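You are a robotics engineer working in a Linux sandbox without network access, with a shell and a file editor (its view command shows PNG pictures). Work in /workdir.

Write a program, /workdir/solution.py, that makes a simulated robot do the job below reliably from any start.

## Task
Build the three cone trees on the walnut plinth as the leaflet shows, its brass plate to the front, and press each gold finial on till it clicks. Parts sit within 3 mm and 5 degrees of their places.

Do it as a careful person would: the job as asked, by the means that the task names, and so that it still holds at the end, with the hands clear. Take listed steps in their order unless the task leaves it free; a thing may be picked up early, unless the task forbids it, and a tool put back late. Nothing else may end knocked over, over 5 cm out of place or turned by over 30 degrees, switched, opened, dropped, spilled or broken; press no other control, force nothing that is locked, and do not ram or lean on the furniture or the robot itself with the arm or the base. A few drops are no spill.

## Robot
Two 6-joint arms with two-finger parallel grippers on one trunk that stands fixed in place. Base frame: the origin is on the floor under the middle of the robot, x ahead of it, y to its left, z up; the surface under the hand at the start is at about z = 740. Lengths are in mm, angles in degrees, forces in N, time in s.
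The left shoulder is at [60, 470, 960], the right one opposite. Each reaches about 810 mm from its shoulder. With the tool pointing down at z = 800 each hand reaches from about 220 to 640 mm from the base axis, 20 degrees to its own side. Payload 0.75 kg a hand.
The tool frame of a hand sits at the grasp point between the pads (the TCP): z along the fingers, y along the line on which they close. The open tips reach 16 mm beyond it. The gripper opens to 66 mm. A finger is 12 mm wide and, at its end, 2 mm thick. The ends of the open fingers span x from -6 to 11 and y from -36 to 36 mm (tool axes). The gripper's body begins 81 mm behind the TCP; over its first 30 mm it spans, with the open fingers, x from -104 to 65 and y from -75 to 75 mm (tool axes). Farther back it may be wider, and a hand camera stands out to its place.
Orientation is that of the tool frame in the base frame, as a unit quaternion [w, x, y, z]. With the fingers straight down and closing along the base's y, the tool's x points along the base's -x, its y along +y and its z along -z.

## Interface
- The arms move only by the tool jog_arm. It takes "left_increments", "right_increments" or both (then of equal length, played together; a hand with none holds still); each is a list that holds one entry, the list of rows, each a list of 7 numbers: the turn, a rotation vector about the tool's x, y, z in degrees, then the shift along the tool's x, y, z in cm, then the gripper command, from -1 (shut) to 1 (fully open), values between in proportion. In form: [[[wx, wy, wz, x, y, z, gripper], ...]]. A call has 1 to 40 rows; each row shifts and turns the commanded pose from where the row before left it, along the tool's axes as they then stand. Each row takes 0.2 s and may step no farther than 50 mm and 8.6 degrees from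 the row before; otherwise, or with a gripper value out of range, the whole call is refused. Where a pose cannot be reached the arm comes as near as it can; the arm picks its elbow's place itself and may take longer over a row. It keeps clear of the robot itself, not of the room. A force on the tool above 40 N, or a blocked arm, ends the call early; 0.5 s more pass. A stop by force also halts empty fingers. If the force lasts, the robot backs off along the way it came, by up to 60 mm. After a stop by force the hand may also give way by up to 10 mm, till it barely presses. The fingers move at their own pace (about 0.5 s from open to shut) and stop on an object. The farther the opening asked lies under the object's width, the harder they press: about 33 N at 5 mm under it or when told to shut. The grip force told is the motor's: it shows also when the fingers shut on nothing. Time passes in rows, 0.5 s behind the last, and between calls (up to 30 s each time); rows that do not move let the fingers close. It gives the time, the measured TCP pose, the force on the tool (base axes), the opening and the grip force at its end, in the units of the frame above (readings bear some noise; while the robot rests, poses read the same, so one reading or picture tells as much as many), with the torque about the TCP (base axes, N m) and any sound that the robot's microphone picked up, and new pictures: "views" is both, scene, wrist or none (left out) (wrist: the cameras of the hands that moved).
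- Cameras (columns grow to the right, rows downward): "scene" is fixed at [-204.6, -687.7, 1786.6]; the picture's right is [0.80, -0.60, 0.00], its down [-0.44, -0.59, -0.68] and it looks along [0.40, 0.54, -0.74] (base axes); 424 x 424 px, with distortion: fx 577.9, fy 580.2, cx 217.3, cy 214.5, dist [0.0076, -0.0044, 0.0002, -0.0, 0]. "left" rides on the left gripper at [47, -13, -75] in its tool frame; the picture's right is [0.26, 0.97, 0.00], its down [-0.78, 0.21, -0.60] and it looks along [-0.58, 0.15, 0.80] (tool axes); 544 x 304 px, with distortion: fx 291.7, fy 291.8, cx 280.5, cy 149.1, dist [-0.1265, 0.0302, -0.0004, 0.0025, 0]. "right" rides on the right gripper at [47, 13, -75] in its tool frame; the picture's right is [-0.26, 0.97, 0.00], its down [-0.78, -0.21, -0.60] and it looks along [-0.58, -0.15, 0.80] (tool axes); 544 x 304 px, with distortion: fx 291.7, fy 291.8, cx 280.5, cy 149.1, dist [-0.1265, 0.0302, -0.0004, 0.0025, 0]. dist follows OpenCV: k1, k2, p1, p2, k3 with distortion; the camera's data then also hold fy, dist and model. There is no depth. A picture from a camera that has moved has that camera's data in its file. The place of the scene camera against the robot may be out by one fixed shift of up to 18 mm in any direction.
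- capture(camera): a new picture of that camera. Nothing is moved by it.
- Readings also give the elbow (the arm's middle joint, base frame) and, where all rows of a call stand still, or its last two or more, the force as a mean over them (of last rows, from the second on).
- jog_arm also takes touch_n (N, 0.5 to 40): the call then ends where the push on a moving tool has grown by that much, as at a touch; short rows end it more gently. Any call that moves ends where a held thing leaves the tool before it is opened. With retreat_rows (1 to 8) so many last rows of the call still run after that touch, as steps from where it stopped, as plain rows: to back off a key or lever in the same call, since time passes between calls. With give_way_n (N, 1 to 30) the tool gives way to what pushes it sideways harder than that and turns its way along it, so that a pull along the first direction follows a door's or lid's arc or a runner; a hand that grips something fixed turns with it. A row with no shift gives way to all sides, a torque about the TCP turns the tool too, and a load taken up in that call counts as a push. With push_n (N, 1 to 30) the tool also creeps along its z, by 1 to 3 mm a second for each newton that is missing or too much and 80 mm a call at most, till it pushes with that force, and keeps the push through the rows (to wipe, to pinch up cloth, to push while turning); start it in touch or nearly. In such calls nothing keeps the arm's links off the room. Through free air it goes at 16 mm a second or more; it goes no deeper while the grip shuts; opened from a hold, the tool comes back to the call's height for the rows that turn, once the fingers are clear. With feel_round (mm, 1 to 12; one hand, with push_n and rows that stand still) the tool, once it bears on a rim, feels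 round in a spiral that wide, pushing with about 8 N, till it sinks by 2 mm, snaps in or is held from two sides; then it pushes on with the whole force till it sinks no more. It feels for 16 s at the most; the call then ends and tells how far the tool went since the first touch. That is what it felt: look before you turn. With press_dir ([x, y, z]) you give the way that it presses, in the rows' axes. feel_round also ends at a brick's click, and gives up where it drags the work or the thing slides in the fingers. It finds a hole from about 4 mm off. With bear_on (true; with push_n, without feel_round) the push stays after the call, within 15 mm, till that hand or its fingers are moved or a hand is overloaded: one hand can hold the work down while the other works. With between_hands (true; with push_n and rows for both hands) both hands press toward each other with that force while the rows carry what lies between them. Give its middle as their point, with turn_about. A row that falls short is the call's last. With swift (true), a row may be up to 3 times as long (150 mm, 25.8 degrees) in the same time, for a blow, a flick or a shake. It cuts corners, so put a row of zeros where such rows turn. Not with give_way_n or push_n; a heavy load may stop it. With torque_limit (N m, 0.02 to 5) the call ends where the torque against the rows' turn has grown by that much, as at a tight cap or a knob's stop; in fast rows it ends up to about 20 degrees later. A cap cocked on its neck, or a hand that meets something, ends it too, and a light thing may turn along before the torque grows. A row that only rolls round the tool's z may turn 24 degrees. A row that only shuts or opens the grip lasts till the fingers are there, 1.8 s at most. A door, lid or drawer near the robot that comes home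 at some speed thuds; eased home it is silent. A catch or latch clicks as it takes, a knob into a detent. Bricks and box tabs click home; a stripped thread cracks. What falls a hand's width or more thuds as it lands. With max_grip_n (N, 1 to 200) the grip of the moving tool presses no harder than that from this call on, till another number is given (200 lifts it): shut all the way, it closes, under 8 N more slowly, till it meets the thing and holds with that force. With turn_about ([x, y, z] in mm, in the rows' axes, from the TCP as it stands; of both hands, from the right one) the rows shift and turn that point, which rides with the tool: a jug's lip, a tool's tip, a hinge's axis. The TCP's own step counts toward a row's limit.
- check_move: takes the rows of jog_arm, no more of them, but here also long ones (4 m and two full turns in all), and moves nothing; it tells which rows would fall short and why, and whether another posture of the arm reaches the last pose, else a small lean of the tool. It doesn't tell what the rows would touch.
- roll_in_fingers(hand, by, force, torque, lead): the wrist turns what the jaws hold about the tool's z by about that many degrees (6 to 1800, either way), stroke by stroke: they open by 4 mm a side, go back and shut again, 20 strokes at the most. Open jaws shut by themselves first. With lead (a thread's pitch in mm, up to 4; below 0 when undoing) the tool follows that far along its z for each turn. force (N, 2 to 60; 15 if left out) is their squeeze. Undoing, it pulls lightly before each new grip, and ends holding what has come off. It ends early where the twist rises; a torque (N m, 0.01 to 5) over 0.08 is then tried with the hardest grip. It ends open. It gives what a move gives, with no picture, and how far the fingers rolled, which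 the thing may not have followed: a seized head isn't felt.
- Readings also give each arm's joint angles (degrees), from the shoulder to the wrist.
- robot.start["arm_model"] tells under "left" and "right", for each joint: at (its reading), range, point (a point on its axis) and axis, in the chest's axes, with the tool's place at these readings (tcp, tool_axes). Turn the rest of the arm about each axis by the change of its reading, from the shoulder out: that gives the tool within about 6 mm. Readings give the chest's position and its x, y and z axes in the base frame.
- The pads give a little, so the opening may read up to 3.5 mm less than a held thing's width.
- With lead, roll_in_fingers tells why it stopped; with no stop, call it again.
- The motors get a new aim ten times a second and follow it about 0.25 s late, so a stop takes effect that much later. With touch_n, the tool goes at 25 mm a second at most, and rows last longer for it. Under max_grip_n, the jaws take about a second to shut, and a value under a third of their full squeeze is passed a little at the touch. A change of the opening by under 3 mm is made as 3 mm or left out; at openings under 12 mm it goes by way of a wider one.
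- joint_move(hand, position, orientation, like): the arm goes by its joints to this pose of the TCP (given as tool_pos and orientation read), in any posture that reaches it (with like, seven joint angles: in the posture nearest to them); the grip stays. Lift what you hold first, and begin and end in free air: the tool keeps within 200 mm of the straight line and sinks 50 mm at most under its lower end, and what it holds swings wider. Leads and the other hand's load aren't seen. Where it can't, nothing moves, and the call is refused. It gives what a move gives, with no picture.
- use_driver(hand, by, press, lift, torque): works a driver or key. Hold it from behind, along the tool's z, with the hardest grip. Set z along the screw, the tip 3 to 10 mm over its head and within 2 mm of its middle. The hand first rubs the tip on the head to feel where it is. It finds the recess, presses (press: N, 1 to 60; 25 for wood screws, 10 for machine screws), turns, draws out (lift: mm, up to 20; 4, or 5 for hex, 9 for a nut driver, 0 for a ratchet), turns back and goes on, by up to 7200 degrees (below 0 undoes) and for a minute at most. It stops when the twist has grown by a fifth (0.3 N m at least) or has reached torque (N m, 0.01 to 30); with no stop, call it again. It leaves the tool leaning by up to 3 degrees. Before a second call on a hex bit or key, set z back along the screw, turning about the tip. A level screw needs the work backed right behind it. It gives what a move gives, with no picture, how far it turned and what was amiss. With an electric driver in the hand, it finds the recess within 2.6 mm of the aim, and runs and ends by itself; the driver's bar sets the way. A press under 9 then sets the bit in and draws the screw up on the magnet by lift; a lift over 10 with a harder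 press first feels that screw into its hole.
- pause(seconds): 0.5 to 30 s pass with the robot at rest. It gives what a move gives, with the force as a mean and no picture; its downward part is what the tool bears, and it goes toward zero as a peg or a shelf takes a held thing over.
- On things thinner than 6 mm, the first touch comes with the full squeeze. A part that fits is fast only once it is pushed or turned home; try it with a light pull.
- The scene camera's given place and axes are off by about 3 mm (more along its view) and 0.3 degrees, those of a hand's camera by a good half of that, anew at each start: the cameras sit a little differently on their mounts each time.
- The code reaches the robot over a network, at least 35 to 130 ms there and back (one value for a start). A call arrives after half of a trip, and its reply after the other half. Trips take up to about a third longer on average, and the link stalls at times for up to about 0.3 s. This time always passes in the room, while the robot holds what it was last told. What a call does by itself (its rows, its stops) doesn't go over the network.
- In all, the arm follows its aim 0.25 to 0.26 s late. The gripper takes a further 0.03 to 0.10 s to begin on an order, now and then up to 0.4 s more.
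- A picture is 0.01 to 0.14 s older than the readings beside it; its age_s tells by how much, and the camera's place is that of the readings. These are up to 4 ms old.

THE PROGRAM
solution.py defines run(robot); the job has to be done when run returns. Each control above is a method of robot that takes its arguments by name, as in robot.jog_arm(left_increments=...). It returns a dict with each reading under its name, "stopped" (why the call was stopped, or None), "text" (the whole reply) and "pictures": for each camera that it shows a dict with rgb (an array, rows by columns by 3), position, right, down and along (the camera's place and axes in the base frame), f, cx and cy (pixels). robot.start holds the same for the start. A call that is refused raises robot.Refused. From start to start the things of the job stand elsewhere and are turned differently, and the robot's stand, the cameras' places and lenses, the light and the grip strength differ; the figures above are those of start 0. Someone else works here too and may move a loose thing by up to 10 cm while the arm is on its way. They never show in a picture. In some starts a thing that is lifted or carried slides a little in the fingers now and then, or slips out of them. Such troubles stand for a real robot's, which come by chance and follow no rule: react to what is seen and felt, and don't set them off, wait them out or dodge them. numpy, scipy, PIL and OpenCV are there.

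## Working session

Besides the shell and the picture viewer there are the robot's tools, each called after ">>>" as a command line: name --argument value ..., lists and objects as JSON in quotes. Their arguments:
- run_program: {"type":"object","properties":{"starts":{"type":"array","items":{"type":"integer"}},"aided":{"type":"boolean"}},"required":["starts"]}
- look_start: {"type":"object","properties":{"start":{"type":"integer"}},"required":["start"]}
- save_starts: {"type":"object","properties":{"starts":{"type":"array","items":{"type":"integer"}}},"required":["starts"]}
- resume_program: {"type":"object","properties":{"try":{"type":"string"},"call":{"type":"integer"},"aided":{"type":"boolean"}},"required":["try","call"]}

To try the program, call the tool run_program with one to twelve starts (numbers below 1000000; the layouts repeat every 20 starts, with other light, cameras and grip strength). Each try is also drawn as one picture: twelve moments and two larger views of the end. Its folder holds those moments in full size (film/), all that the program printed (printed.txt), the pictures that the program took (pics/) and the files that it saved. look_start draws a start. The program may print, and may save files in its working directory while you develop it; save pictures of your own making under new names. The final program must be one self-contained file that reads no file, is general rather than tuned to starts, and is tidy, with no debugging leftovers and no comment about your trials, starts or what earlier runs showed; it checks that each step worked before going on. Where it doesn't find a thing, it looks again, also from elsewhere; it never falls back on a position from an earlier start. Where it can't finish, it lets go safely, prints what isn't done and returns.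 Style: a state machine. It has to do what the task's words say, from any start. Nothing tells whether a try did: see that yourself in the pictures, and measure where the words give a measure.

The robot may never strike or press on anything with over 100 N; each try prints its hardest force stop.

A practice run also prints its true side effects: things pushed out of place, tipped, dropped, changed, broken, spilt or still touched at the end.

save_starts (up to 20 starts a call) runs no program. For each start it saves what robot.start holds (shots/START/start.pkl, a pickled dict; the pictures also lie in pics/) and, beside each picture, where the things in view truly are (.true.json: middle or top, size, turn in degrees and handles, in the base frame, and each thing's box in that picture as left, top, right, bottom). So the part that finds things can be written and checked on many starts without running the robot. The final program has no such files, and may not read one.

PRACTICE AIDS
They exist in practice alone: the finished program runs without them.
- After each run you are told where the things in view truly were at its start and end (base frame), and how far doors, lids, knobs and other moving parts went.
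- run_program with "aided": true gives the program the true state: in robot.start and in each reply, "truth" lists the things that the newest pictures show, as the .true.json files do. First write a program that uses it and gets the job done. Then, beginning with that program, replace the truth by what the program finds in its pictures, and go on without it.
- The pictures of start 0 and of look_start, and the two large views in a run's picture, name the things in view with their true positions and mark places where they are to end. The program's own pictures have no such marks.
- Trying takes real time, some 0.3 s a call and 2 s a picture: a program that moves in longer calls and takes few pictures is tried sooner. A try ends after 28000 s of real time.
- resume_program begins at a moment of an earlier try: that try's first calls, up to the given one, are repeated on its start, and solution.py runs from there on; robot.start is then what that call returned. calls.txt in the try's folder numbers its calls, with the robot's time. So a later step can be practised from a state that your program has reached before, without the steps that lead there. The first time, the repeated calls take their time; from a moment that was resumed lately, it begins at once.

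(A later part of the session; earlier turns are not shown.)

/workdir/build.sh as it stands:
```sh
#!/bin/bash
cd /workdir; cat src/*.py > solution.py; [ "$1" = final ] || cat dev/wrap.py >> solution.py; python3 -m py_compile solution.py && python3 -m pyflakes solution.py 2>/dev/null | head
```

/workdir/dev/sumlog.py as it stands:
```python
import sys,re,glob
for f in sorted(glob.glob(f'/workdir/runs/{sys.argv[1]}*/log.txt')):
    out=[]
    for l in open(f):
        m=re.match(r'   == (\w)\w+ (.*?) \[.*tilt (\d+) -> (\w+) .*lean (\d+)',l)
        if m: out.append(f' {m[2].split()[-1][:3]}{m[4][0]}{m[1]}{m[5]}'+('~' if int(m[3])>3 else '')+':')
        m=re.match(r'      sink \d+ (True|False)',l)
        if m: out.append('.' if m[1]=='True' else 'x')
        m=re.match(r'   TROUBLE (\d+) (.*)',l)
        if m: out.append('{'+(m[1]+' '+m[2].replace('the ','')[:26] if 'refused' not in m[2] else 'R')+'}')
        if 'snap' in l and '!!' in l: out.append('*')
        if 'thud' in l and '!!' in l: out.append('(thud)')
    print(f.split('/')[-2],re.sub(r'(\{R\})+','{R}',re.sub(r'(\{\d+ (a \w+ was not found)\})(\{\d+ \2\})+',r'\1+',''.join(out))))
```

```bash
cd /workdir; cat src/50_hand.py src/55_scene.py
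```

```text
# ----------------------------------------------------------------------------- moving a hand

FRICTION = np.array([0.17, 0.37, 0.42, 0.16, 0.25, 0.18])
STIFFNESS = np.radians([43.0, 265.0, 227.0, 10.0, 37.0, 10.4])
FULL_OPENING = 66.0
SLIDE = 3.0


class Hand:
    """Moves one arm. Each command leads the joints by the angle that their friction takes up."""

    def __init__(self, robot, name):
        self.robot, self.name = robot, name
        self.kin = Kinematics(1 if name == "right" else -1)
        self.grip = 1.0
        self.lead = self.sense = self.sliding = np.zeros(6)
        self.heard = []
        self.mounts = []
        self.read(robot.start)

    def read(self, reply):
        self.reply = reply
        w, x, y, z = reply[self.name + "_orientation"]
        self.told = Rotation.from_quat([x, y, z, w]).as_matrix(), np.array(reply[self.name + "_tool_pos"], float)
        self.q = self.kin.read_joints(*self.told)
        if np.isnan(self.q).any():
            self.q = np.delete(np.array(reply[self.name + "_joint angles"], float), 2)
        self.opening = float(reply[self.name + "_opening"])
        self.heard += [line for line in reply["text"].splitlines() if line.startswith("heard")]

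    def pose(self):
        return self.kin.pose(self.q)

    def picture(self):
        """A new picture; each also tells once more how the camera is given to sit on the tool."""
        picture = self.robot.capture(camera=self.name)["pictures"][self.name]
        view, (rot, pos) = View(picture), self.told
        self.mounts.append((rot.T @ view.rot, (view.eye - pos) @ rot))
        return picture

    def fix_mount(self):
        rots, places = zip(*self.mounts)
        self.kin.mount = Rotation.from_matrix(rots).mean().as_matrix(), np.mean(places, 0)

    def look(self):
        view = HandView(self.picture(), self.kin, self.opening)
        self.q = view.q
        return view

    def friction(self, q):
        """The shoulder's friction grows with the arm's reach."""
        reach = np.linalg.norm((self.kin.chain(q)[1] - self.kin.shoulder)[:2])
        return FRICTION + np.array([0, 0.00163 * reach, 0, 0, 0, 0])

    def rows_to(self, aims):
        """The rows that lead from the last command through some sets of joint angles."""
        track = [self.q + self.lead]
        for aim in aims:
            rot, pos = self.kin.read_pose(np.array([track[-1], aim]))
            size = max(np.linalg.norm(pos[1] - pos[0]) / 42, np.linalg.norm(turn_of(rot[0].T @ rot[1])) / 7.5)
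            track += list(np.linspace(track[-1], aim, int(size) + 2)[1:])
        rot, pos = self.kin.read_pose(np.array(track))
        return [[*turn_of(rot[i].T @ rot[i + 1]), *((pos[i + 1] - pos[i]) @ rot[i] / 10), self.grip]
                for i in range(len(track) - 1)]

    def send(self, aims, rest=0, **options):
        """Commands the joint angles in turn, and then so many rows of rest."""
        rows = np.array(self.rows_to(aims) + [[0, 0, 0, 0, 0, 0, self.grip]] * rest, float).tolist()
        before, command = self.q, aims[-1] if len(aims) else self.q + self.lead
        for i in range(0, len(rows), 40):
            try:
                self.read(self.robot.jog_arm(**{self.name + "_increments": [rows[i:i + 40]]}, views="none", **options))
            except self.robot.Refused as refusal:
                raise Trouble(f"a move was refused: {refusal}") from refusal
            if self.reply["stopped"] or "out of reach" in self.reply["text"]:
                self.lead = np.zeros(6)
                raise Trouble(f"the {self.name} arm stopped early: {self.reply['stopped'] or 'out of reach'}")
        self.lead = command - self.q
        self.sliding = self.sense * (self.sense * (self.q - before) * JOINT_LEVERS > SLIDE)

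    def make_up(self, share, expected=0.0):
        """Has the next commands make up for a share of the joints' lag that friction doesn't explain."""
        lag, friction = self.lead - expected, self.friction(self.q)
        explained = np.where(self.sliding != 0, self.sliding * friction, np.clip(lag, -friction, friction))
        self.lead = self.lead - share * (lag - explained)

    def aims_for(self, track):
        """The commands under which the joints follow a track of joint angles."""
        ways = np.diff(np.vstack([self.q, track]), axis=0) * JOINT_LEVERS
        senses = np.clip(ways * len(track) / 0.3, -1, 1)
        self.sense = np.trunc(senses[-1])
        return [q + sense * self.friction(q) for q, sense in zip(track, senses)]

    def joints(self, rot, pos):
        q = self.kin.joints(rot, pos)
        if np.isnan(q).any():
            raise Trouble(f"a place is out of the {self.name} arm's reach")
        return q

    def slide(self, rot, pos, step=12.0, free=True, **options):
        """Moves the tool along the straight way to a true pose; free tells that it meets nothing."""
        rot0, pos0 = self.pose()
        swing, length = turn_of(rot @ rot0.T), np.linalg.norm(pos - pos0)
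        count = int(max(length / step, np.linalg.norm(swing) / 4)) + 1
        t = np.arange(1, count + 1)[:, None] / count
        self.send(self.aims_for(self.joints(turn(t * swing) @ rot0, pos0 + t * (pos - pos0))), **options)
        if free:
            self.make_up(0.45 if length < 30 else 0.8)

    def settle(self, rot, pos, within, tries):
        """Corrects till the tool is at the pose."""
        for _ in range(tries):
            if np.linalg.norm(self.pose()[1] - pos) < within:
                break
            self.slide(rot, pos)

    def push(self, rot, pos, force, trim):
        """Leads the joints beyond a pose by what makes the tool push down with that force."""
        q = self.joints(rot, pos)
        sinking = (pos[2] - self.kin.pose(q + 0.01 * np.eye(6))[1][:, 2]) / np.radians(0.01) / 1000
        aim = q + np.sign(self.joints(rot, pos - UP) - q) * self.friction(q) + force * sinking / STIFFNESS + trim
        self.ease_to(aim)

    def ease_to(self, aim):
        last = self.q + self.lead
        count = int(np.linalg.norm((aim - last) * JOINT_LEVERS) / 8) + 1
        self.send(np.linspace(last, aim, count + 1)[1:])

    def relax(self):
        """Stops pushing on whatever the tool touches."""
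        self.ease_to(self.q)

    def travel(self, corners, pace=1.0):
        """Runs along straight lines in joint space, slowly at both ends."""
        corners = np.vstack([self.q, corners])
        fine = np.vstack([np.linspace(a, b, 60, endpoint=False) for a, b in zip(corners, corners[1:])] + [corners[-1]])
        rot, pos = self.kin.read_pose(fine)
        swing = np.linalg.norm(turn_of(np.swapaxes(rot[:-1], 1, 2) @ rot[1:]), axis=1)
        steps = np.maximum(np.linalg.norm(np.diff(pos, axis=0), axis=1), 5 * swing) + 1e-6
        done = np.cumsum(steps) - steps / 2
        speed = pace * np.minimum(32, 10 + 0.4 * np.minimum(done, steps.sum() - done))
        clock = np.concatenate([[0], np.cumsum(steps / speed)])
        ticks = np.linspace(0, clock[-1], int(clock[-1]) + 2)[1:]
        self.send(self.aims_for(np.column_stack([np.interp(ticks, clock, angles) for angles in fine.T])), rest=1)
        self.make_up(1.0)

    def set_opening(self, width, rest=2, **options):
        self.grip = float(np.clip(2 * width / FULL_OPENING - 1, -1, 1))
        self.send([], rest, **options)


# ----------------------------------------------------------------------------- the work place

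ROBOT_BODY = [Block((0, 0, 810), (352, 1400, 50)), Block((60, 470, 900), (130, 130, 220)),
              Block((60, -470, 900), (130, 130, 220))]


class Scene:
    """What is known of the table: the plinth with its trees, the loose parts and what else stands there."""

    def __init__(self, holes, plan):
        self.trees = [[], [], []]
        self.place_plinth(np.array(holes[:3]) * [1, 1, 0] + PLINTH_TOP * UP)
        self.take_stock(plan)

    def place_plinth(self, holes):
        self.holes, across = holes, unit(holes[2] - holes[0])
        self.plinth = Block(holes[1] - 14 * UP, (98, 328, 28), np.column_stack([np.cross(across, UP), across, UP]))
        for hole, parts in zip(holes, self.trees):
            for part in parts:
                part.pose = Pose(hole + part.kind.seat * UP)

    def things(self):
        return [self.plinth, self.rack, self.leaflet] + self.loose + [part for tree in self.trees for part in tree]

    def missing(self, role, held=None):
        """The kinds of that role whose parts are not held, built in or known to lie somewhere."""
        kinds = [kind for step in LEAFLET for kind in step if kind.role == role]
        for part in self.things() + [held]:
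            same = [kind for kind in kinds if isinstance(part, Part) and kind.name == part.kind.name]
            if same:
                kinds.remove(same[0])
        return kinds

    def take_stock(self, plan, held=None):
        """Finds the loose parts afresh."""
        self.board = find_board(plan)
        self.rack = find_rack(plan, self.plinth)
        self.leaflet = find_leaflet(plan, self.rack)
        self.loose = []
        self.loose += find_rods(plan, self.rack, self.missing("rod", held))
        for role in ("cone", "spool", "disc", "collar", "finial"):
            kinds = self.missing(role, held)
            for name in dict.fromkeys(kind.name for kind in kinds):
                same = [kind for kind in kinds if kind.name == name]
                self.loose += find_upright(plan, same[0], self.board, self.things(), len(same))

    def follow_plinth(self, plan):
        holes = find_plinth(plan, self.plinth)
        if np.abs(holes - self.holes).max() > 3.5:
            self.place_plinth(holes)

    def way_onto(self, tree):
        """Where the foot of a tree's next part belongs, and where it meets the tree on its way down."""
        hole, parts = self.holes[tree], self.trees[tree]
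        seat = hole + LEAFLET[len(parts)][tree].seat * UP
        return seat, parts[0].top() if parts else hole

    def mark(self, tree):
        """The shape and pose of what a tree's next part has to meet."""
        parts = self.trees[tree]
        if not parts:
            return HOLE, Pose(self.holes[tree])
        shape = TENON if len(parts) > 3 else ROD_TOP
        return shape, Pose(parts[0].top() - shape.height * parts[0].pose.axis, parts[0].pose.axis)

    def see_mark(self, tree, views):
        """Measures a tree's mark in close views."""
        parts = self.trees[tree]
        shape, guess = self.mark(tree)
        spread = (2.5, 2.5, 0.8) + ((0, 0, 0) if shape is HOLE else (0.8, 0.8, 0))
        pose, support = fit_pose(shape, guess, views, spread, shape.height)
        if support < 0.3:
            raise Trouble("the tree was not seen")
        if parts:
            top = pose.at(shape.height)
            axis = unit(top - self.holes[tree] + 11 * UP)
            parts[0].pose = Pose(top - parts[0].kind.shape.height * axis, axis)
        else:
            self.holes[tree] = pose.foot

    def see_seated(self, tree, kind, views):
        """The part of that kind, if the pictures show it in its place on a tree."""
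        seat = self.holes[tree] + kind.seat * UP
        spread, pivot = ((0.7, 0.7, 1, 1, 1, 0), 11) if kind.role == "rod" else ((2, 2, 2, 2, 2, 0), kind.grip)
        pose, support = fit_pose(kind.shape, Pose(seat), views, spread, pivot)
        if support > LEAST_SUPPORT[kind.role] and pose.foot[2] < seat[2] + 4 and angle_between(pose.axis, UP) < 7:
            return Part(kind, pose)
        return None


def gaps(points, things):
    """The distance of points from the nearest of some things, up to FAR."""
    flat = points.reshape(-1, 3)
    x, y, z = np.ascontiguousarray(flat.T)
    gap = np.full(len(flat), FAR)
    for thing in things:
        low, high = thing.bounds()
        near = np.flatnonzero((z < high[2] + FAR) & (y > low[1] - FAR) & (y < high[1] + FAR))
        near = near[(x[near] > low[0] - FAR) & (x[near] < high[0] + FAR)]
        if len(near):
            gap[near] = np.minimum(gap[near], thing.distance(flat[near]))
    return gap.reshape(points.shape[:-1])


def arm_blocks(kin, q):
    """Boxes round an arm's hand and forearm."""
    elbow, wrist, fore, _ = kin.chain(q)
    rot, pos = kin.pose(q)
    return [Block(pos + rot @ [-22, 0, -115], (180, 150, 264), rot), Block((elbow + wrist) / 2, (100, 100, 400), fore)]


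class Space:
    """How much room one hand has among the things, at a given opening and with its load."""

    def __init__(self, kin, things, opening, load=None):
        self.kin, self.things = kin, things
        self.fingers, self.body = gripper_points(round(opening), kin.side)
        if load is not None:
            self.fingers = np.vstack([self.fingers, load.surface()])

    def measure(self, q):
        """For each posture the least gap to any thing, and the lowest point of fingers and load."""
        rot, pos = self.kin.pose(q)
        elbow, wrist, _, _ = self.kin.chain(q)
        fingers, body = (points @ np.swapaxes(rot, 1, 2) + pos[:, None] for points in (self.fingers, self.body))
        forearm = wrist[:, None] + np.linspace(0, 0.8, 7)[:, None] * (elbow - wrist)[:, None]
        forearm = (forearm[:, :, None] + 45 * np.vstack([np.eye(3), -np.eye(3)])).reshape(len(q), -1, 3)
        gap = gaps(np.concatenate([fingers, body, forearm], 1), self.things).min(1)
        return np.minimum(gap, body[..., 2].min(1) - BOARD_TOP), fingers[..., 2].min(1)

    def room(self, q):
        gap, lowest = self.measure(q)
        return np.minimum(gap, lowest - BOARD_TOP)

    def along(self, rots, places, floor=BOARD_TOP):
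        """For ways of tool poses (way, pose), the joint angles and each way's least gap; -1 if barred."""
        q = self.kin.joints(rots, places)
        fine = ((q > JOINT_LOW + 3) & (q < JOINT_HIGH - 3)).all((1, 2))
        least = np.full(len(q), -1.0)
        if fine.any():
            gap, lowest = (v.reshape(-1, q.shape[1]).min(1) for v in self.measure(q[fine].reshape(-1, 6)))
            least[fine] = np.where(lowest > floor + 1, gap, -1)
        return q, least

    def route(self, start, goal, margin):
        """Corners of a free way in joint space, or None."""
        ends = np.array([start, goal])
        rots, places = self.kin.pose(ends)
        slack = np.minimum(self.room(ends), margin) - 1.5
        nodes = [ends, self.high_postures()]
        for rot, pos in zip(rots, places):
            inward = unit((self.kin.shoulder - pos) * [1, 1, 0])
            shifts = [up * UP + back * way for up in (0, 50, 110, 190, 270) for way in (-rot[:, 2], inward)
                      for back in (0, 60, 140)]
            nodes.append(self.kin.joints(rot, pos + np.unique(shifts, axis=0)))
        nodes = np.vstack(nodes)
        nodes = np.vstack([ends, nodes[2:][~np.isnan(nodes[2:]).any(1)]])

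        def free(q):
            reach = np.linalg.norm(self.kin.pose(q)[1][:, None] - places, axis=-1)
            return self.room(q) >= np.minimum((slack + 0.1 * reach).min(1), margin)

        nodes = nodes[free(nodes) | (np.arange(len(nodes)) < 2)]
        cost = np.linalg.norm((nodes[:, None] - nodes) * JOINT_LEVERS, axis=-1) + 25
        checked = set()
        for _ in range(250):
            before = dijkstra(cost, indices=1, return_predecessors=True)[1]
            if before[0] < 0:
                return None
            path = [0]
            while path[-1] != 1:
                path.append(before[path[-1]])
            for a, b in zip(path, path[1:]):
                if (a, b) not in checked:
                    t = np.linspace(0, 1, int(cost[a, b] / 12) + 2)[1:-1, None]
                    if not free(nodes[a] + t * (nodes[b] - nodes[a])).all():
                        cost[a, b] = cost[b, a] = 0
                        break
                    checked.add((a, b))
            else:
                return nodes[path[1:]]
        return None

    def high_postures(self):
        azimuth, lean, x, y, z = np.random.default_rng(0).uniform(
            (-30, -10, 230, -480, 1000), (100, 50, 500, 60, 1150), (90, 5)).T
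        side = self.kin.side
        return self.kin.joints(attitude(side * azimuth, lean), np.column_stack([x, side * y, z]))
```

```bash
cd /workdir; cat src/60_plan.py src/65_hold.py
```

```text
# ----------------------------------------------------------------------------- choosing postures

AZIMUTHS = np.arange(-180, 180, 10.0)
LEANS = (35, 25, 45, 55, 70, 90, 10)
STAND_OFF = 65.0
HOVER = 17.0
LIFT = 45.0
PAD_MIDDLE = 3.0


def way_cost(q, gap):
    """Prefers room, and postures away from full stretch and from the joints' limits."""
    q = np.nan_to_num(q)
    excess = [(60 - q[..., 2]) / 22, (32 - q[..., 4]) / 9, (q[..., 4] - 105) / 9, np.abs(q[..., 3]) / 45,
              (np.abs(q[..., 5]) - 60) / 50]
    strain = sum(np.maximum(term, 0) ** 2 for term in excess).max(1)
    return np.where(gap >= 2.5, strain + (np.maximum(12 - gap, 0) / 4) ** 2, np.inf)


def grip_pose(part, rot):
    """Where the tool stands when it grips a part with that rotation."""
    return part.pose.at(part.kind.grip) - rot @ [PAD_MIDDLE, 0, part.kind.depth]


def planned_load(kind, lean):
    """A part as it would sit in the fingers, in the tool's axes."""
    axis = UP @ attitude(0, lean)
    return Part(kind, Pose([PAD_MIDDLE, 0, kind.depth] - kind.grip * axis, axis))


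def upright_turns(load):
    """For each azimuth the tool's rotation that stands the load upright."""
    forward = unit(np.cross([0, 1, 0], load.pose.axis))
    return about(2, AZIMUTHS) @ np.array([forward, np.cross(load.pose.axis, forward), load.pose.axis])


def best_pick(kin, things, part, lean):
    """The cost of the best way to pick a part up, and its turn about the part's axis."""
    rots = frame_of(part.pose.axis) @ attitude(AZIMUTHS, lean)
    places = grip_pose(part, rots)[:, None]
    floor = BOARD_TOP if part.bounds()[0][2] > BOARD_TOP - 3 else TABLE_TOP
    ways = places - np.array([0, 0.4, 1])[:, None] * STAND_OFF * rots[:, None, :, 2]
    others = [thing for thing in things if thing is not part]
    q, gap = Space(kin, others, part.kind.opening).along(rots[:, None], ways, floor)
    own = Space(kin, [part], part.kind.opening).along(rots[:, None], ways, floor)[1]
    lifts = places + np.array([[0, 0, 20], [0, 0, LIFT]])
    lifting = Space(kin, others, part.kind.width).along(rots[:, None], lifts, floor)[1]
    cost = way_cost(q, np.where(own > 1.5, np.minimum(gap, lifting), -1))
    return cost.min(), rots[cost.argmin()]


def best_seating(kin, things, load, seat, entry):
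    """The cost of the best way to lower a load from entry to seat, and the tool's rotation."""
    rots = upright_turns(load)
    places = np.linspace(entry + HOVER * UP, seat + 2 * UP, 5) - (rots @ load.pose.foot)[:, None]
    retreat = places[:, -1:] - np.array([[0.4], [1]]) * STAND_OFF * rots[:, None, :, 2]
    ways = np.concatenate([places, retreat], 1)
    cost = way_cost(*Space(kin, things, load.kind.opening).along(rots[:, None], ways))
    return cost.min(), rots[cost.argmin()]


def vantages(space, eye, marks, near, ignoring, rng):
    """Up to two postures, close to a given one, from which the camera sees the marks from different sides.

    eye is the camera's view in the tool's axes."""
    swing, dip, reach, u, v = rng.uniform((-65, -5, 100, 0.12, 0.15), (65, 30, 210, 0.88, 0.85), (1200, 5)).T
    rots = about(2, swing) @ space.kin.pose(near)[0] @ about(1, dip)
    spots = eye.eye + reach[:, None] * eye.rays(np.column_stack([u, v]) * eye.size)
    places = marks[0] - (rots @ spots[..., None])[..., 0]
    seen = eye.sees((marks - places[:, None]) @ rots, 8).mean(1)
    keep = np.flatnonzero(seen > 0.5)
    q, gap = space.along(rots[keep, None], places[keep, None])
    keep, q, gap = keep[gap > 12], q[gap > 12], gap[gap > 12]
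    if not len(keep):
        return []
    eyes = places[keep] + rots[keep] @ eye.eye
    lines = marks + np.linspace(0.05, 0.8, 16)[:, None, None, None] * (eyes[:, None] - marks)
    hidden = (gaps(lines, [thing for thing in space.things if thing not in ignoring]) < 1).any(0).mean(1)
    effort = np.linalg.norm((q[:, 0] - near) * JOINT_LEVERS, axis=1)
    cost = 12 * (1 - seen[keep] + hidden) + 0.5 * way_cost(q, gap - 8) + reach[keep] / 100 + effort / 300
    bearings = unit(eyes - marks[0])
    first = cost.argmin()
    apart = np.degrees(np.arccos(np.clip(bearings @ bearings[first], -1, 1)))
    second = (cost + (np.maximum(40 - apart, 0) / 16) ** 2).argmin()
    return [q[i, 0] for i in dict.fromkeys((second, first))]


# ----------------------------------------------------------------------------- a part in the hand

IN_HAND = (0.8, 0.7, 0.8, 0.4, 0.8, 0.4)
SLID = (4.0, 0.7, 4.0, 1.0, 6.0, 1.0)
# Offsets to try at a mouth: along the camera's line of sight, which it judges worst, and across it.
PECKS = [(0, 0), (1.5, 0), (-1.5, 0), (0, 0), (0.7, 1.3), (0.7, -1.3), (-0.7, 1.3), (-0.7, -1.3), (3, 0), (-3, 0),
         (4.5, 0), (-4.5, 0)]


class Hold:
    """A part in a hand's fingers; its moves are those of the part's foot."""

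    def __init__(self, hand, part):
        self.hand, self.kind = hand, part.kind
        self.rot, pos = hand.pose()
        pose = part.pose.within(self.rot, pos)
        axis = unit(pose.axis * [1, 0, 1])
        self.gripped = Pose(pose.at(self.kind.grip) * [1, 0, 1] - self.kind.grip * axis, axis)
        self.load = Part(self.kind, self.gripped)

    def look(self):
        """A picture, in which the part's place in the fingers is measured anew."""
        view = self.hand.look()
        shape, views, pivot = self.kind.shape, [view.from_tool()], self.kind.grip
        pose, support = fit_pose(shape, self.gripped, views, IN_HAND, pivot)
        slid, better = fit_pose(shape, self.gripped, views, SLID, pivot)
        if better > support + 0.04:
            pose = self.gripped = slid
        self.load.pose, self.support = pose, max(support, better)
        self.view = view.past(Solid(self.load.surface()))
        return self.view

    def firm(self):
        """Whether the fingers' opening tells that the part is between them."""
        return abs(self.hand.opening - self.kind.width) < 4.8

    def pose(self):
        return self.load.pose.moved(*self.hand.pose())

    def tool_place(self, foot):
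        return foot - self.rot @ self.load.pose.foot

    def move(self, foot, **options):
        self.hand.slide(self.rot, self.tool_place(foot), **options)

    def rise(self, height):
        """Draws the part straight up till its foot is at that height."""
        foot = self.pose().foot
        for z in np.linspace(foot[2], height, max(int((height - foot[2]) / 10), 0) + 2)[1:]:
            self.move(foot * [1, 1, 0] + z * UP, step=5.0)

    def sink(self, start, end, step, patience):
        """Works the foot down a line to its end; False once it makes no headway so many times."""
        aim = lowest = self.pose().foot[2]
        stalls = 0
        while lowest > end[2] and stalls < patience:
            aim = max(aim - step, lowest - max(step, 6), end[2] - 3.5)
            foot = end + (start - end) * np.clip((aim - end[2]) / (start[2] - end[2]), 0, 1)
            self.move(foot * [1, 1, 0] + aim * UP, step=5.0, free=False)
            height = self.pose().foot[2]
            reached, wanted = (self.hand.joints(self.rot, self.tool_place(foot * [1, 1, 0] + z * UP)) for z in (height, aim))
            self.hand.make_up(0.45, (wanted - reached) * np.clip(1 - (lowest - height) / step, 0, 1))
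            stalls = stalls + (height > aim + 3) if height > lowest - 0.8 else 0
            lowest = min(lowest, height)
        return lowest <= end[2]

    def enter(self, mouth):
        """Pecks about a mouth till the foot passes it; gives the place at which it did."""
        for along, across in PECKS:
            spot = mouth + along * np.cross(self.rot[:, 1], UP) + across * self.rot[:, 1] * [1, 1, 0]
            for above in (8, 5, 2.5):
                self.move(spot + above * UP)
            if self.sink(spot, spot - 4 * UP, 2.5, 3):
                return spot - 4 * UP
            self.move(spot + 3 * UP, free=False)
        raise Trouble(f"the {self.kind.name} did not go on")

    def set_down(self, start, seat):
        """Lowers the part till it is on its seat or bears on something; gives its height over the seat."""
        near = seat + (start - seat) * min(0.9, 8 / (start[2] - seat[2]))
        if self.sink(start, near, 8, 4):
            self.sink(near, seat - (2 if self.kind.role == "collar" else -0.5) * UP, 2.5, 3)
        return self.pose().foot[2] - seat[2]

    def press(self, seat):
        """Pushes straight down, harder and harder, till it clicks."""
        self.hand.heard.clear()
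        trim = np.zeros(6)
        for force in np.arange(3, 31, 1.5):
            foot = seat * [1, 1, 0] + self.pose().foot[2] * UP
            self.hand.push(self.rot, self.tool_place(foot), force, trim)
            if any("snap" in sound or "click" in sound for sound in self.hand.heard):
                return True
            foot = seat * [1, 1, 0] + self.pose().foot[2] * UP
            trim += 0.6 * (self.hand.joints(self.rot, self.tool_place(foot)) - self.hand.q)
        return False
```

```bash
cd /workdir; cat src/70_job.py; cat dev/wrap.py; cat resume.sh
```

```text
# ----------------------------------------------------------------------------- the job

# Poses of the right hand (azimuth, lean, x, y, z); the left hand's are their mirror images.
PARK = (0, 0, 280, -480, 1070)
SURVEY = [(10, -10, 240, -470, 1040), (0, -20, 330, -310, 1070), (-70, -10, 480, -160, 1020),
          (20, -10, 220, -130, 1040), (60, 0, 280, -140, 1070), (60, -10, 310, -210, 1070),
          (90, -10, 300, -160, 1040), (120, -40, 350, -140, 1040), (120, 0, 460, -160, 1040),
          (90, 0, 470, -500, 1070), (110, -20, 300, -500, 1020)]
RELAY_COST = 7.0
MOST_TROUBLES = 12


def posture(kin, azimuth, lean, x, y, z):
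    return kin.joints(attitude(kin.side * azimuth, lean), np.array([x, kin.side * y, z], float))


@dataclasses.dataclass
class Move:
    """A part's way: which hand picks it up with what rotation, and to which tree or spot it goes."""

    hand: Hand
    part: Part
    rot: np.ndarray
    tree: int = None
    spot: np.ndarray = None
    failures: int = 0


class Job:
    """The state machine: each state is a method that returns the next."""

    def __init__(self, robot):
        self.hands = [Hand(robot, "left"), Hand(robot, "right")]
        self.scene = self.move = self.hold = None
        self.troubles = 0
        self.rng = np.random.default_rng(0)

    def run(self):
        state = self.calibrate
        while state is not None:
            try:
                state = state()
            except Trouble as trouble:
                print("trouble:", trouble)
                self.troubles += 1
                state = self.recover if self.troubles <= MOST_TROUBLES + 3 else None

    # ------------------------------------------------------------------------- getting about

    def obstacles(self, hand, parked=False):
        other = self.hands[hand is self.hands[0]]
        q = posture(other.kin, *PARK) if parked else other.q
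        return (self.scene.things() if self.scene else []) + ROBOT_BODY + arm_blocks(other.kin, q)

    def space(self, hand):
        load = self.hold.load if self.hold and self.hold.hand is hand else None
        return Space(hand.kin, self.obstacles(hand), hand.opening, load)

    def go(self, hand, q):
        if np.abs(q - hand.q).max() < 2:
            return
        for margin in (20, 10, 4):
            corners = self.space(hand).route(hand.q, q, margin)
            if corners is not None:
                return hand.travel(corners)
        raise Trouble(f"no free way for the {hand.name} hand")

    def park(self, hand):
        self.go(hand, posture(hand.kin, *PARK))

    def tour(self, look):
        """What look gives at each hand's survey poses."""
        sights = []
        for hand in self.hands:
            self.park(hand)
        for hand in self.hands:
            for pose in SURVEY:
                self.go(hand, posture(hand.kin, *pose))
                sights.append((hand, look(hand)))
            self.park(hand)
        return sights

    # ------------------------------------------------------------------------- states

    def calibrate(self):
        pictures = self.tour(Hand.picture)
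        for hand in self.hands:
            hand.fix_mount()
        views = [HandView(picture, hand.kin, hand.opening) for hand, picture in pictures]
        holes = Calibration(views).solve()
        self.scene = Scene(holes, Plan(views, *TABLE_AREA))
        return self.choose

    def survey(self):
        scene, hold = self.scene, self.hold
        views = [view for _, view in self.tour(lambda hand: hold.look() if hold and hold.hand is hand else hand.look())]
        plan = Plan(views, *TABLE_AREA)
        scene.follow_plinth(plan)
        step = min(len(parts) for parts in scene.trees)
        for tree, parts in enumerate(scene.trees):
            if len(parts) == step < len(LEAFLET) and not hold:
                kind = LEAFLET[step][tree]
                middle = scene.holes[tree] + (kind.seat + kind.shape.height / 2) * UP
                part = scene.see_seated(tree, kind, nearest_views(views, middle))
                parts += [part] if part else []
        scene.take_stock(plan, hold and hold.load)
        return self.carry if hold else self.choose

    def choose(self):
        scene = self.scene
        step = min(len(tree) for tree in scene.trees)
        if step == len(LEAFLET):
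            return self.finish
        kinds = {tree: kind for tree, kind in enumerate(LEAFLET[step]) if len(scene.trees[tree]) == step}
        parts = [part for part in scene.loose if part.kind.role == LEAFLET[step][0].role]
        pairs = [(part, tree) for part in parts for tree, kind in kinds.items() if part.kind.name == kind.name]
        if len(parts) < len(kinds):
            raise Trouble(f"a {LEAFLET[step][0].role} was not found")
        ways = list(itertools.product(self.hands, LEANS))
        picks = {part: [best_pick(hand.kin, self.obstacles(hand, True), part, lean) for hand, lean in ways]
                 for part in parts}
        pick_costs = {part: np.array([cost for cost, _ in picks[part]]) for part in parts}
        seat_costs = {tree: np.array([
            best_seating(hand.kin, self.obstacles(hand, True), planned_load(kind, lean), *scene.way_onto(tree))[0]
            + abs(lean - LEANS[0]) / 12 for hand, lean in ways]) for tree, kind in kinds.items()}
        direct = {(part, tree): (pick_costs[part] + seat_costs[tree]).min() for part, tree in pairs}
        relayed = {(part, tree): pick_costs[part].min() + seat_costs[tree].min() + RELAY_COST for part, tree in pairs}
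        costs = {pair: min(direct[pair], relayed[pair], 100) for pair in pairs}
        order = min(itertools.permutations(parts), key=lambda o: sum(costs.get(pair, 1000) for pair in zip(o, kinds)))
        part, tree = min(zip(order, kinds), key=costs.get)
        if costs[part, tree] == 100:
            raise Trouble(f"the {part.kind.name} cannot be reached")
        part.kind = kinds[tree]
        if direct[part, tree] <= relayed[part, tree]:
            way = (pick_costs[part] + seat_costs[tree]).argmin()
            self.move = Move(ways[way][0], part, picks[part][way][1], tree=tree)
        else:
            first, second = pick_costs[part].argmin(), seat_costs[tree].argmin()
            spot = self.relay_spot(part, ways[first], ways[second])
            self.move = Move(ways[first][0], part, picks[part][first][1], spot=spot)
        return self.approach

    def relay_spot(self, part, giving, taking):
        """A free spot on the board where one hand and lean can leave a part for another."""
        (giver, giver_lean), (taker, taker_lean) = giving, taking
        board, kind = self.scene.board, part.kind
        spots = np.array([board.middle + board.rot @ [x, y, 4] for x in range(-140, 141, 40) for y in range(-280, 281, 40)])
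        rims = spots[:, None] + kind.shape.radius * RING + 10 * UP
        spots = spots[(gaps(rims, self.obstacles(giver, True)).min(1) > 22)]

        def cost(spot):
            left = Part(kind, Pose(spot))
            leaving = best_seating(giver.kin, self.obstacles(giver, True), planned_load(kind, giver_lean), spot, spot)[0]
            return leaving + best_pick(taker.kin, self.obstacles(taker, True), left, taker_lean)[0]

        costs = [cost(spot) for spot in spots]
        if min(costs, default=np.inf) == np.inf:
            raise Trouble(f"no spot to hand the {kind.name} over")
        return spots[np.argmin(costs)]

    def approach(self):
        hand, part, rot = self.move.hand, self.move.part, self.move.rot
        self.park(self.hands[hand is self.hands[0]])
        self.go(hand, hand.joints(rot, grip_pose(part, rot) - STAND_OFF * rot[:, 2]))
        hand.set_opening(part.kind.opening)
        spread = (2, 2, 0.5, 0.5, 0.5, 0) if part.pose.axis[2] > 0.5 else (2, 2, 0.5, 1, 1, 4)
        pose, support = fit_pose(part.kind.shape, part.pose, [hand.look()], spread, part.kind.grip)
        if support < LEAST_SUPPORT[part.kind.role]:
            raise Trouble(f"the {part.kind.name} is no longer where it was")
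        part.pose = pose
        return self.grasp

    def grasp(self):
        hand, part, rot = self.move.hand, self.move.part, self.move.rot
        place = grip_pose(part, rot)
        for back in (20, 8, 0):
            hand.slide(rot, place - back * rot[:, 2])
        hand.settle(rot, place, 2.0, 3)
        hand.set_opening(0, rest=5, max_grip_n=part.kind.force)
        hold = Hold(hand, part)
        if not hold.firm():
            raise Trouble(f"the fingers missed the {part.kind.name}")
        self.scene.loose.remove(part)
        self.hold = hold
        if part.kind.role == "rod":
            hold.rise(hold.pose().foot[2] + LIFT)
        else:
            hold.move(hold.pose().foot + LIFT * UP, step=8.0)
        return self.carry

    def carry(self):
        self.hold.look()
        if not self.hold.firm():
            raise Trouble(f"the {self.hold.kind.name} has slipped")
        return self.sight if self.move.spot is None else self.leave

    def hover(self, seat, entry):
        """The posture in which the held part hangs upright over the entry."""
        hold, hand = self.hold, self.hold.hand
        cost, hold.rot = best_seating(hand.kin, self.obstacles(hand), hold.load, seat, entry)
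        if cost == np.inf:
            raise Trouble(f"no room to put the {hold.kind.name} in its place")
        return hand.joints(hold.rot, hold.tool_place(entry + HOVER * UP))

    def sight(self):
        scene, hold, hand, tree = self.scene, self.hold, self.hold.hand, self.move.tree
        seat, entry = scene.way_onto(tree)
        marks = entry + np.vstack([[0, 0, 0], 7 * RING[::8]] + [[0, 0, -8], [0, 0, -12]] * bool(scene.trees[tree]))
        views = []
        for q in vantages(self.space(hand), hold.view.from_tool(), marks, self.hover(seat, entry),
                          scene.trees[tree] + [scene.plinth], self.rng):
            self.go(hand, q)
            views.append(hold.look())
        if views:
            scene.see_mark(tree, views)
        return self.mate

    def mate(self):
        hold, tree = self.hold, self.move.tree
        seat, entry = self.scene.way_onto(tree)
        self.go(hold.hand, self.hover(seat, entry))
        hold.look()
        role = hold.kind.role
        if role in ("cone", "collar"):
            start = entry + 5 * UP
            hold.move(start)
        else:
            start = hold.enter(entry)
        if role in ("spool", "disc"):
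            start = hold.enter(entry - 12.3 * UP)
        if role == "finial":
            if not hold.press(start):
                raise Trouble("the finial did not click")
        elif hold.set_down(start, seat) > (12 if role == "rod" else 4):
            raise Trouble(f"the {hold.kind.name} did not go all the way down")
        return self.release

    def leave(self):
        hold, spot = self.hold, self.move.spot
        entry = spot + (25 if hold.kind.role == "rod" else 0) * UP
        self.go(hold.hand, self.hover(spot, entry))
        hold.look()
        hold.set_down(hold.enter(entry) if hold.kind.role == "rod" else entry + HOVER * UP, spot)
        return self.release

    def release(self):
        hold, hand, tree = self.hold, self.hold.hand, self.move.tree
        foot = hold.pose().foot
        hand.relax()
        hand.set_opening(hold.kind.opening, rest=3)
        self.hold = None
        rot, pos = hand.pose()
        hand.slide(rot, pos - STAND_OFF * rot[:, 2], rest=1)
        if tree is None:
            self.scene.loose.append(Part(hold.kind, Pose(foot)))
            return self.choose
        part = self.scene.see_seated(tree, hold.kind, [hand.look()])
        if part is None:
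            raise Trouble(f"the {hold.kind.name} is not in its place")
        self.scene.trees[tree].append(part)
        return self.choose

    def back_off(self, hand):
        """Takes a hand straight out of where it works: up if it holds a part, else open and backward."""
        hand.send([], rest=3)
        if self.hold and not self.hold.firm():
            self.hold = None
        if self.hold is None:
            hand.set_opening(self.move.part.kind.opening, rest=3)
        rot, pos = hand.pose()
        close = self.space(hand).room(hand.q[None])[0] < 12
        if close and self.hold:
            self.hold.rot = rot
            entry = self.move.spot + 25 * UP if self.move.tree is None else self.scene.way_onto(self.move.tree)[1]
            self.hold.rise(max(entry[2] + HOVER, self.hold.pose().foot[2]))
        elif close:
            hand.slide(rot, pos - STAND_OFF * rot[:, 2])
        rot, pos = hand.pose()
        shifts = np.array([up * UP - back * rot[:, 2] for up in (110, 70) for back in (0, 40, 80)])
        _, gap = self.space(hand).along(rot, pos + np.linspace(0.25, 1, 4)[:, None] * shifts[:, None])
        if pos[2] < 900 and gap.max() > 8:
            hand.slide(rot, pos + shifts[np.argmax(gap > 8)], step=20.0)

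    def recover(self):
        move, last = self.move, self.troubles > MOST_TROUBLES
        if move:
            self.back_off(move.hand)
            move.failures += 1
        if self.hold and (last or move.failures > 2):
            move.tree, move.spot = None, move.part.pose.foot
            return self.leave
        if last:
            return self.finish
        if self.hold and move.failures == 1:
            return self.carry
        return self.survey if self.scene else self.calibrate

    def finish(self):
        for hand in self.hands:
            self.park(hand)


def run(robot):
    Job(robot).run()


# ===== development wrapper (not part of the final program)
import pickle, time, traceback, sys
np.set_printoptions(precision=1, suppress=True, linewidth=170)
LOGF = None
def log(*a): print(*a, file=LOGF, flush=True)
class Recorder:
    def __init__(s, robot):
        s.robot, s.start, s.Refused, s.n, s.t = robot, robot.start, robot.Refused, 0, 0
        s.f = open('tape.pkl', 'wb'); pickle.dump(dict(robot.start), s.f); s.truth = []
    def __getattr__(s, name):
        def call(**k):
            r = getattr(s.robot, name)(**k); s.n += 1; s.t = r.get('t', s.t)
            pickle.dump((name, k, dict(r)), s.f); s.f.flush()
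            if name == 'capture': s.truth = r.get('truth') or []
            odd = [l for l in r['text'].split('\n') if l.startswith('heard') or 'reach' in l]
            if r.get('stopped') or odd: log('      !!', s.n, r.get('stopped'), odd)
            return r
        return call
DEV = {}
def wrap(owner, name, after=None, before=None):
    fn = getattr(owner, name) if not isinstance(owner, dict) else owner[name]
    def w(*a, **k):
        if before: before(*a, **k)
        r = fn(*a, **k)
        if after: after(r, *a, **k)
        return r
    w.__name__ = name
    if isinstance(owner, dict): owner[name] = w
    else: setattr(owner, name, w)
def tilt(p): return angle_between(p.axis, UP)
def near_truth(name, P):
    T = [t for t in DEV['rec'].truth if name.split()[-1] in t['name']]
    if not T: return ''
    t = min(T, key=lambda t: np.linalg.norm(np.array(t['centre']) - P)); return f"T{t['centre']} {t['tilt']}"
def instrument():
    rec = lambda: DEV['rec']
    for n in [n for n in ('calibrate survey choose approach grasp carry sight mate leave release recover finish inspect check regrip').split() if hasattr(Job, n)]:
        wrap(Job, n, before=lambda j, n=n: log(f'[{rec().n} t{rec().t:.0f} c{time.process_time():.0f}] {n}'))
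    def chosen(r, j):
        m = j.move
        if r.__name__ == 'approach': log('   ==', m.hand.name, m.part.kind.name, m.part.pose.foot, 'tilt %.0f' % tilt(m.part.pose), '->', m.tree, m.spot, 'lean %.0f' % angle_between(-m.rot[:, 2], m.part.pose.axis), 'q', m.hand.kin.joints(m.rot, grip_pose(m.part, m.rot)))
    wrap(Job, 'choose', after=chosen, before=lambda j: open('state_%d.pkl' % rec().n, 'wb').write(freeze(j)))
    def stock(r, s, plan, held=None): log('   stock', len(s.loose), [(p.kind.name.split()[0][:5], *p.pose.foot.round().astype(int).tolist(), round(tilt(p.pose))) for p in s.loose], 'holes', s.holes.ravel())
    wrap(Scene, 'take_stock', after=stock)
    FITS = open('fits.pkl', 'wb')
    wrap(HandView, '__init__', after=lambda r, v, *a: setattr(v, 'n', rec().n))
    def record(who, r, shape, guess, views, spread, pivot):
        name = next((k.name for st in LEAFLET for k in st if k.shape is shape), None) or next(k for k, v in globals().items() if v is shape)
        vs = [(v.n, v.rot, v.eye, [(a, b, [x.corners.astype('f4') for x in c]) for a, b, c in v.screens], v.tool) for v in views]
        pickle.dump(dict(who=who, name=name, n=rec().n, guess=(guess.foot, guess.axis), spread=spread, pivot=pivot, views=vs, pose=(r[0].foot, r[0].axis), support=r[1], truth=rec().truth), FITS); FITS.flush()
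    def fitted(r, shape, guess, views, spread, pivot=0.0):
        who = sys._getframe(2).f_code.co_name
        if who == 'look': record(who, r, shape, guess, views, spread, pivot)
        if who in ('resting_pose', 'find_rods', '<listcomp>', 'look', 'lying_pose', 'find_fallen'): return
        record(who, r, shape, guess, views, spread, pivot)
        log('   fit', who, 'd', r[0].at(pivot) - guess.at(pivot), 'foot', r[0].foot, 'tilt %.1f sup %.2f' % (tilt(r[0]), r[1]), near_truth(DEV['job'].move.part.kind.name, r[0].foot) if DEV['job'].move else '')
    wrap(globals(), 'fit_pose', after=fitted)
    def looked(r, h):
        p = h.load.pose; log('   held', rec().n, p.at(h.kind.grip), 'lean %.1f side %.1f sup %.2f' % (np.degrees(np.arctan2(-p.axis[0], -p.axis[2])), np.degrees(p.axis[1]), h.support), 'open', h.hand.opening, 'mid', h.pose().at(h.kind.shape.height / 2), near_truth(h.kind.name, h.pose().foot))
    wrap(Hold, 'look', after=looked)
    def held(r, h, hand, part): log('   grip', h.gripped.at(h.kind.grip), 'lean %.1f' % np.degrees(np.arctan2(-h.gripped.axis[0], -h.gripped.axis[2])), 'open', hand.opening, 'y off %.1f' % part.pose.within(*hand.pose()).at(h.kind.grip)[1])
    wrap(Hold, '__init__', after=held)
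    def moved(r, h, foot, **k): DEV.setdefault('mv', []).append((foot[2], h.pose().foot - foot))
    wrap(Hold, 'move', after=moved)
    def flush(tag):
        def f(r, h, *a, **k): log('     ', tag, rec().n, r if r is not None else '', ' '.join('%.0f:(%.1f %.1f %.1f)' % (z, *e) for z, e in DEV.pop('mv', [])))
        return f
    wrap(Hold, 'sink', after=flush('sink'))
    def pushed(r, hand, rot, pos, force, trim): log('      push', force, 'z %.1f' % hand.pose()[1][2], hand.pose()[1] - pos, np.array(hand.reply[hand.name + '_force']), hand.opening)
    wrap(Hand, 'push', after=pushed)
    def travelled(r, hand, corners, *a, **k):
        if DEV['job'].scene: log('      go', hand.name, len(corners), hand.q, 'miss', hand.pose()[1] - hand.kin.pose(corners[-1])[1])
    wrap(Hand, 'travel', after=travelled)
    wrap(Trouble, '__init__', before=lambda s, *a: log('   TROUBLE', rec().n, *a))
    wrap(Job, '__init__', before=lambda j, r: DEV.update(job=j))
import io, base64, zlib
def freeze(job):
    class P(pickle.Pickler):
        def persistent_id(s, o):
            if o is DEV['rec']: return ('robot',)
            if isinstance(o, Kind): return ('kind',) + next((i, k) for i, st in enumerate(LEAFLET) for k, x in enumerate(st) if x is o)
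            if isinstance(o, type) and o.__name__ in ('Job Hand Kinematics Scene Block Part Pose Move').split(): return ('cls', o.__name__)
            if isinstance(o, dict) and 'text' in o: return ('none',)
    f = io.BytesIO(); d = {k: v for k, v in job.__dict__.items() if k not in ('move', 'hold')}; P(f).dump(d); return f.getvalue()
def thaw(data):
    class U(pickle.Unpickler):
        def persistent_load(s, p):
            return {'robot': lambda: DEV['rec'], 'kind': lambda: LEAFLET[p[1]][p[2]], 'cls': lambda: globals()[p[1]], 'none': lambda: None}[p[0]]()
    return U(io.BytesIO(data)).load()
RESUME = None
def real_run(robot):
    job = Job(robot)
    if RESUME:
        job.__dict__.update(thaw(zlib.decompress(base64.b64decode(RESUME[1])))); robot.n = RESUME[0]
        for h in job.hands: h.read(robot.start)
        job.calibrate = job.choose
    job.run()
def run(robot):
    global LOGF
    LOGF = open('log.txt', 'w'); DEV['rec'] = Recorder(robot); instrument()
    try: real_run(DEV['rec'])
    except Exception:
        log(traceback.format_exc()); print(traceback.format_exc()[-200:])
    s = DEV['job'].scene
    print('built', [len(t) for t in s.trees] if s else None, 'calls', DEV['rec'].n, 'cpu %.0f' % time.process_time(), 'MB', __import__('resource').getrusage(0).ru_maxrss // 1024)
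#!/bin/bash
# resume.sh RUN CALL : builds a solution.py that goes on from that run's state at that call
cd /workdir; ./build.sh
python3 -c "
import glob,zlib,base64
d=open(glob.glob('runs/$1*/state_$2.pkl')[0],'rb').read()
open('solution.py','a').write('RESUME = ($2, %r)\n'%base64.b64encode(zlib.compress(d)))"
```

```bash
cd /workdir; python3 dev/sumlog.py 023 | cut -c1-220 | head -150; cat dev/rp.py
```

```text
023_start41  rod1r35:... rod2r35:... rod0r35:..x spo0r35:.... spo2r35:.... spoNr10:{R} spoNr10:{R}.. spo1l45:.... dis2r35:.... dis1l45:.... disNl10:.x dis0r35:{498 fingers missed small disc} dis0r35:...x con1r25:.. con2r
023_start42  rod1l35:x..x rod2r35:... rod0r35:..x spo2l35:.... spo0r35:.... spo1l35:{287 no room to put spool in it}{290 no room to put spool in it}{339 no room to put spool in it}.. spo1l35:{R}.x..x dis1l35:...x dis2l35
023_start44  rod1l35:... rod0l35:{R}... rod2l35:... spo0r35:...x spo2l35:.... spo1r35:{271 no room to put spool in it}{274 no room to put spool in it}{323 no room to put spool in it}.. spo1r35:...x dis1l35:.... dis0l35:.
023_start45  rod2r35:... rod0l35:{R}... rod1l35:{R} rod1l35:... spo0l35:x..x{254 spool did not go all way d}{R}.. spo0l35:.... spo2l35:.... spo1r35:...x{469 a disc was not found} dis1l35:.... dis0l35:...x dis2l35:.... co
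023_start47  rod0l35:... rod1l35:x.x rod2l35:..x spo2l35~:.x... spo1l45~:.... spo0l35:{R}.x... dis1l35:.... dis0l35:...x dis2l35:...x con0l35:.. con1r35:.. con2l35:.. col0l25:.x col2l25~:.x{661 collar is not in its place
023_start49  rod0l35:... rod1l35:... rod2l35:... spo2l35:.... spo0l35:.... spo1l45:.... dis0l35:...x dis1l35:{R} dis1l35:{R}.... dis2l35:{R} dis2l35:.... con0l35:.. con1r45:.x con2l45:.. col2l25:..{685 collar is not in i
exec(open('/workdir/dev/lib.py').read())
import io
def thaw(path):
    class U(pickle.Unpickler):
        def persistent_load(s, p):
            return {'robot': lambda: None, 'kind': lambda: LEAFLET[p[1]][p[2]], 'cls': lambda: globals()[p[1]], 'none': lambda: None}[p[0]]()
    return U(open(path,'rb')).load()
def state(run,n=None):
    fs=sorted(glob.glob(f'/workdir/runs/{run}*/state_*.pkl'),key=lambda f:int(f.split('_')[-1][:-4]))
    fs=[f for f in fs if n is None or int(f.split('_')[-1][:-4])<=n] or fs[:1]
    return thaw(fs[-1])
def hview(T,S,n):
    name,a,r=T[n]; h=a['camera']; kin=S['hands'][h=='right'].kin
    return HandView(r['pictures'][h],kin,next(x[2][h+'_opening'] for x in T[n:0:-1] if h+'_opening' in x[2]))
def kind_of(name): return next(k for st in LEAFLET for k in st if k.name.startswith(name))
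def overlay(V,shape,pose,half=None,out=460,edges=True):
    pts=visible_edges(V,shape,pose,5)[0] if edges else []
    return crop(V,pose.at(shape.height/2),half or max(shape.radius,shape.height/2)*1.3,pts,out)
def save(ims,cols,path='/workdir/tmp/a.png'):
    h=max(i.shape[0] for i in ims); w=max(i.shape[1] for i in ims); rows=(len(ims)+cols-1)//cols
    S=np.zeros((rows*h,cols*w,3),'u1')
    for k,i in enumerate(ims): S[k//cols*h:k//cols*h+i.shape[0],k%cols*w:k%cols*w+i.shape[1]]=i
    cv2.imwrite(path,S[...,::-1])
_T={}
def tape_of(run):
    if run not in _T:
        if len(_T)>1: _T.pop(next(iter(_T)))
        _T[run]=tape(run)
    return _T[run]
def fits(run):
    f=open(glob.glob(f'/workdir/runs/{run}*/fits.pkl')[0],'rb'); out=[]
    try:
        while 1: out.append(dict(pickle.load(f),run=run))
    except EOFError: pass
    return out
def fviews(F):
    T=tape_of(F['run']); out=[]
    for n,rot,eye,screens,tool in F['views']:
        name,a,r=T[n]; V=View(r['pictures'][a['camera']]); V.rot,V.eye,V.tool=rot,eye,tool
        V.screens=[(a,b,[Solid(x) for x in c]) for a,b,c in screens]; out.append(V)
    return out
def shape_of(name): return globals()[name] if name.isupper() else kind_of(name).shape
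def samples(key):
    F=pickle.load(open(f'/workdir/tmp/s_{key}.pkl','rb'))
    for f in F:
        f['V']=[]
        for (n,rot,eye,screens,tool),pic in zip(f['views'],f['pics']):
            V=View(pic); V.rot,V.eye,V.tool=rot,eye,tool; V.screens=[(a,b,[Solid(x) for x in c]) for a,b,c in screens]; f['V'].append(V)
    return F
```

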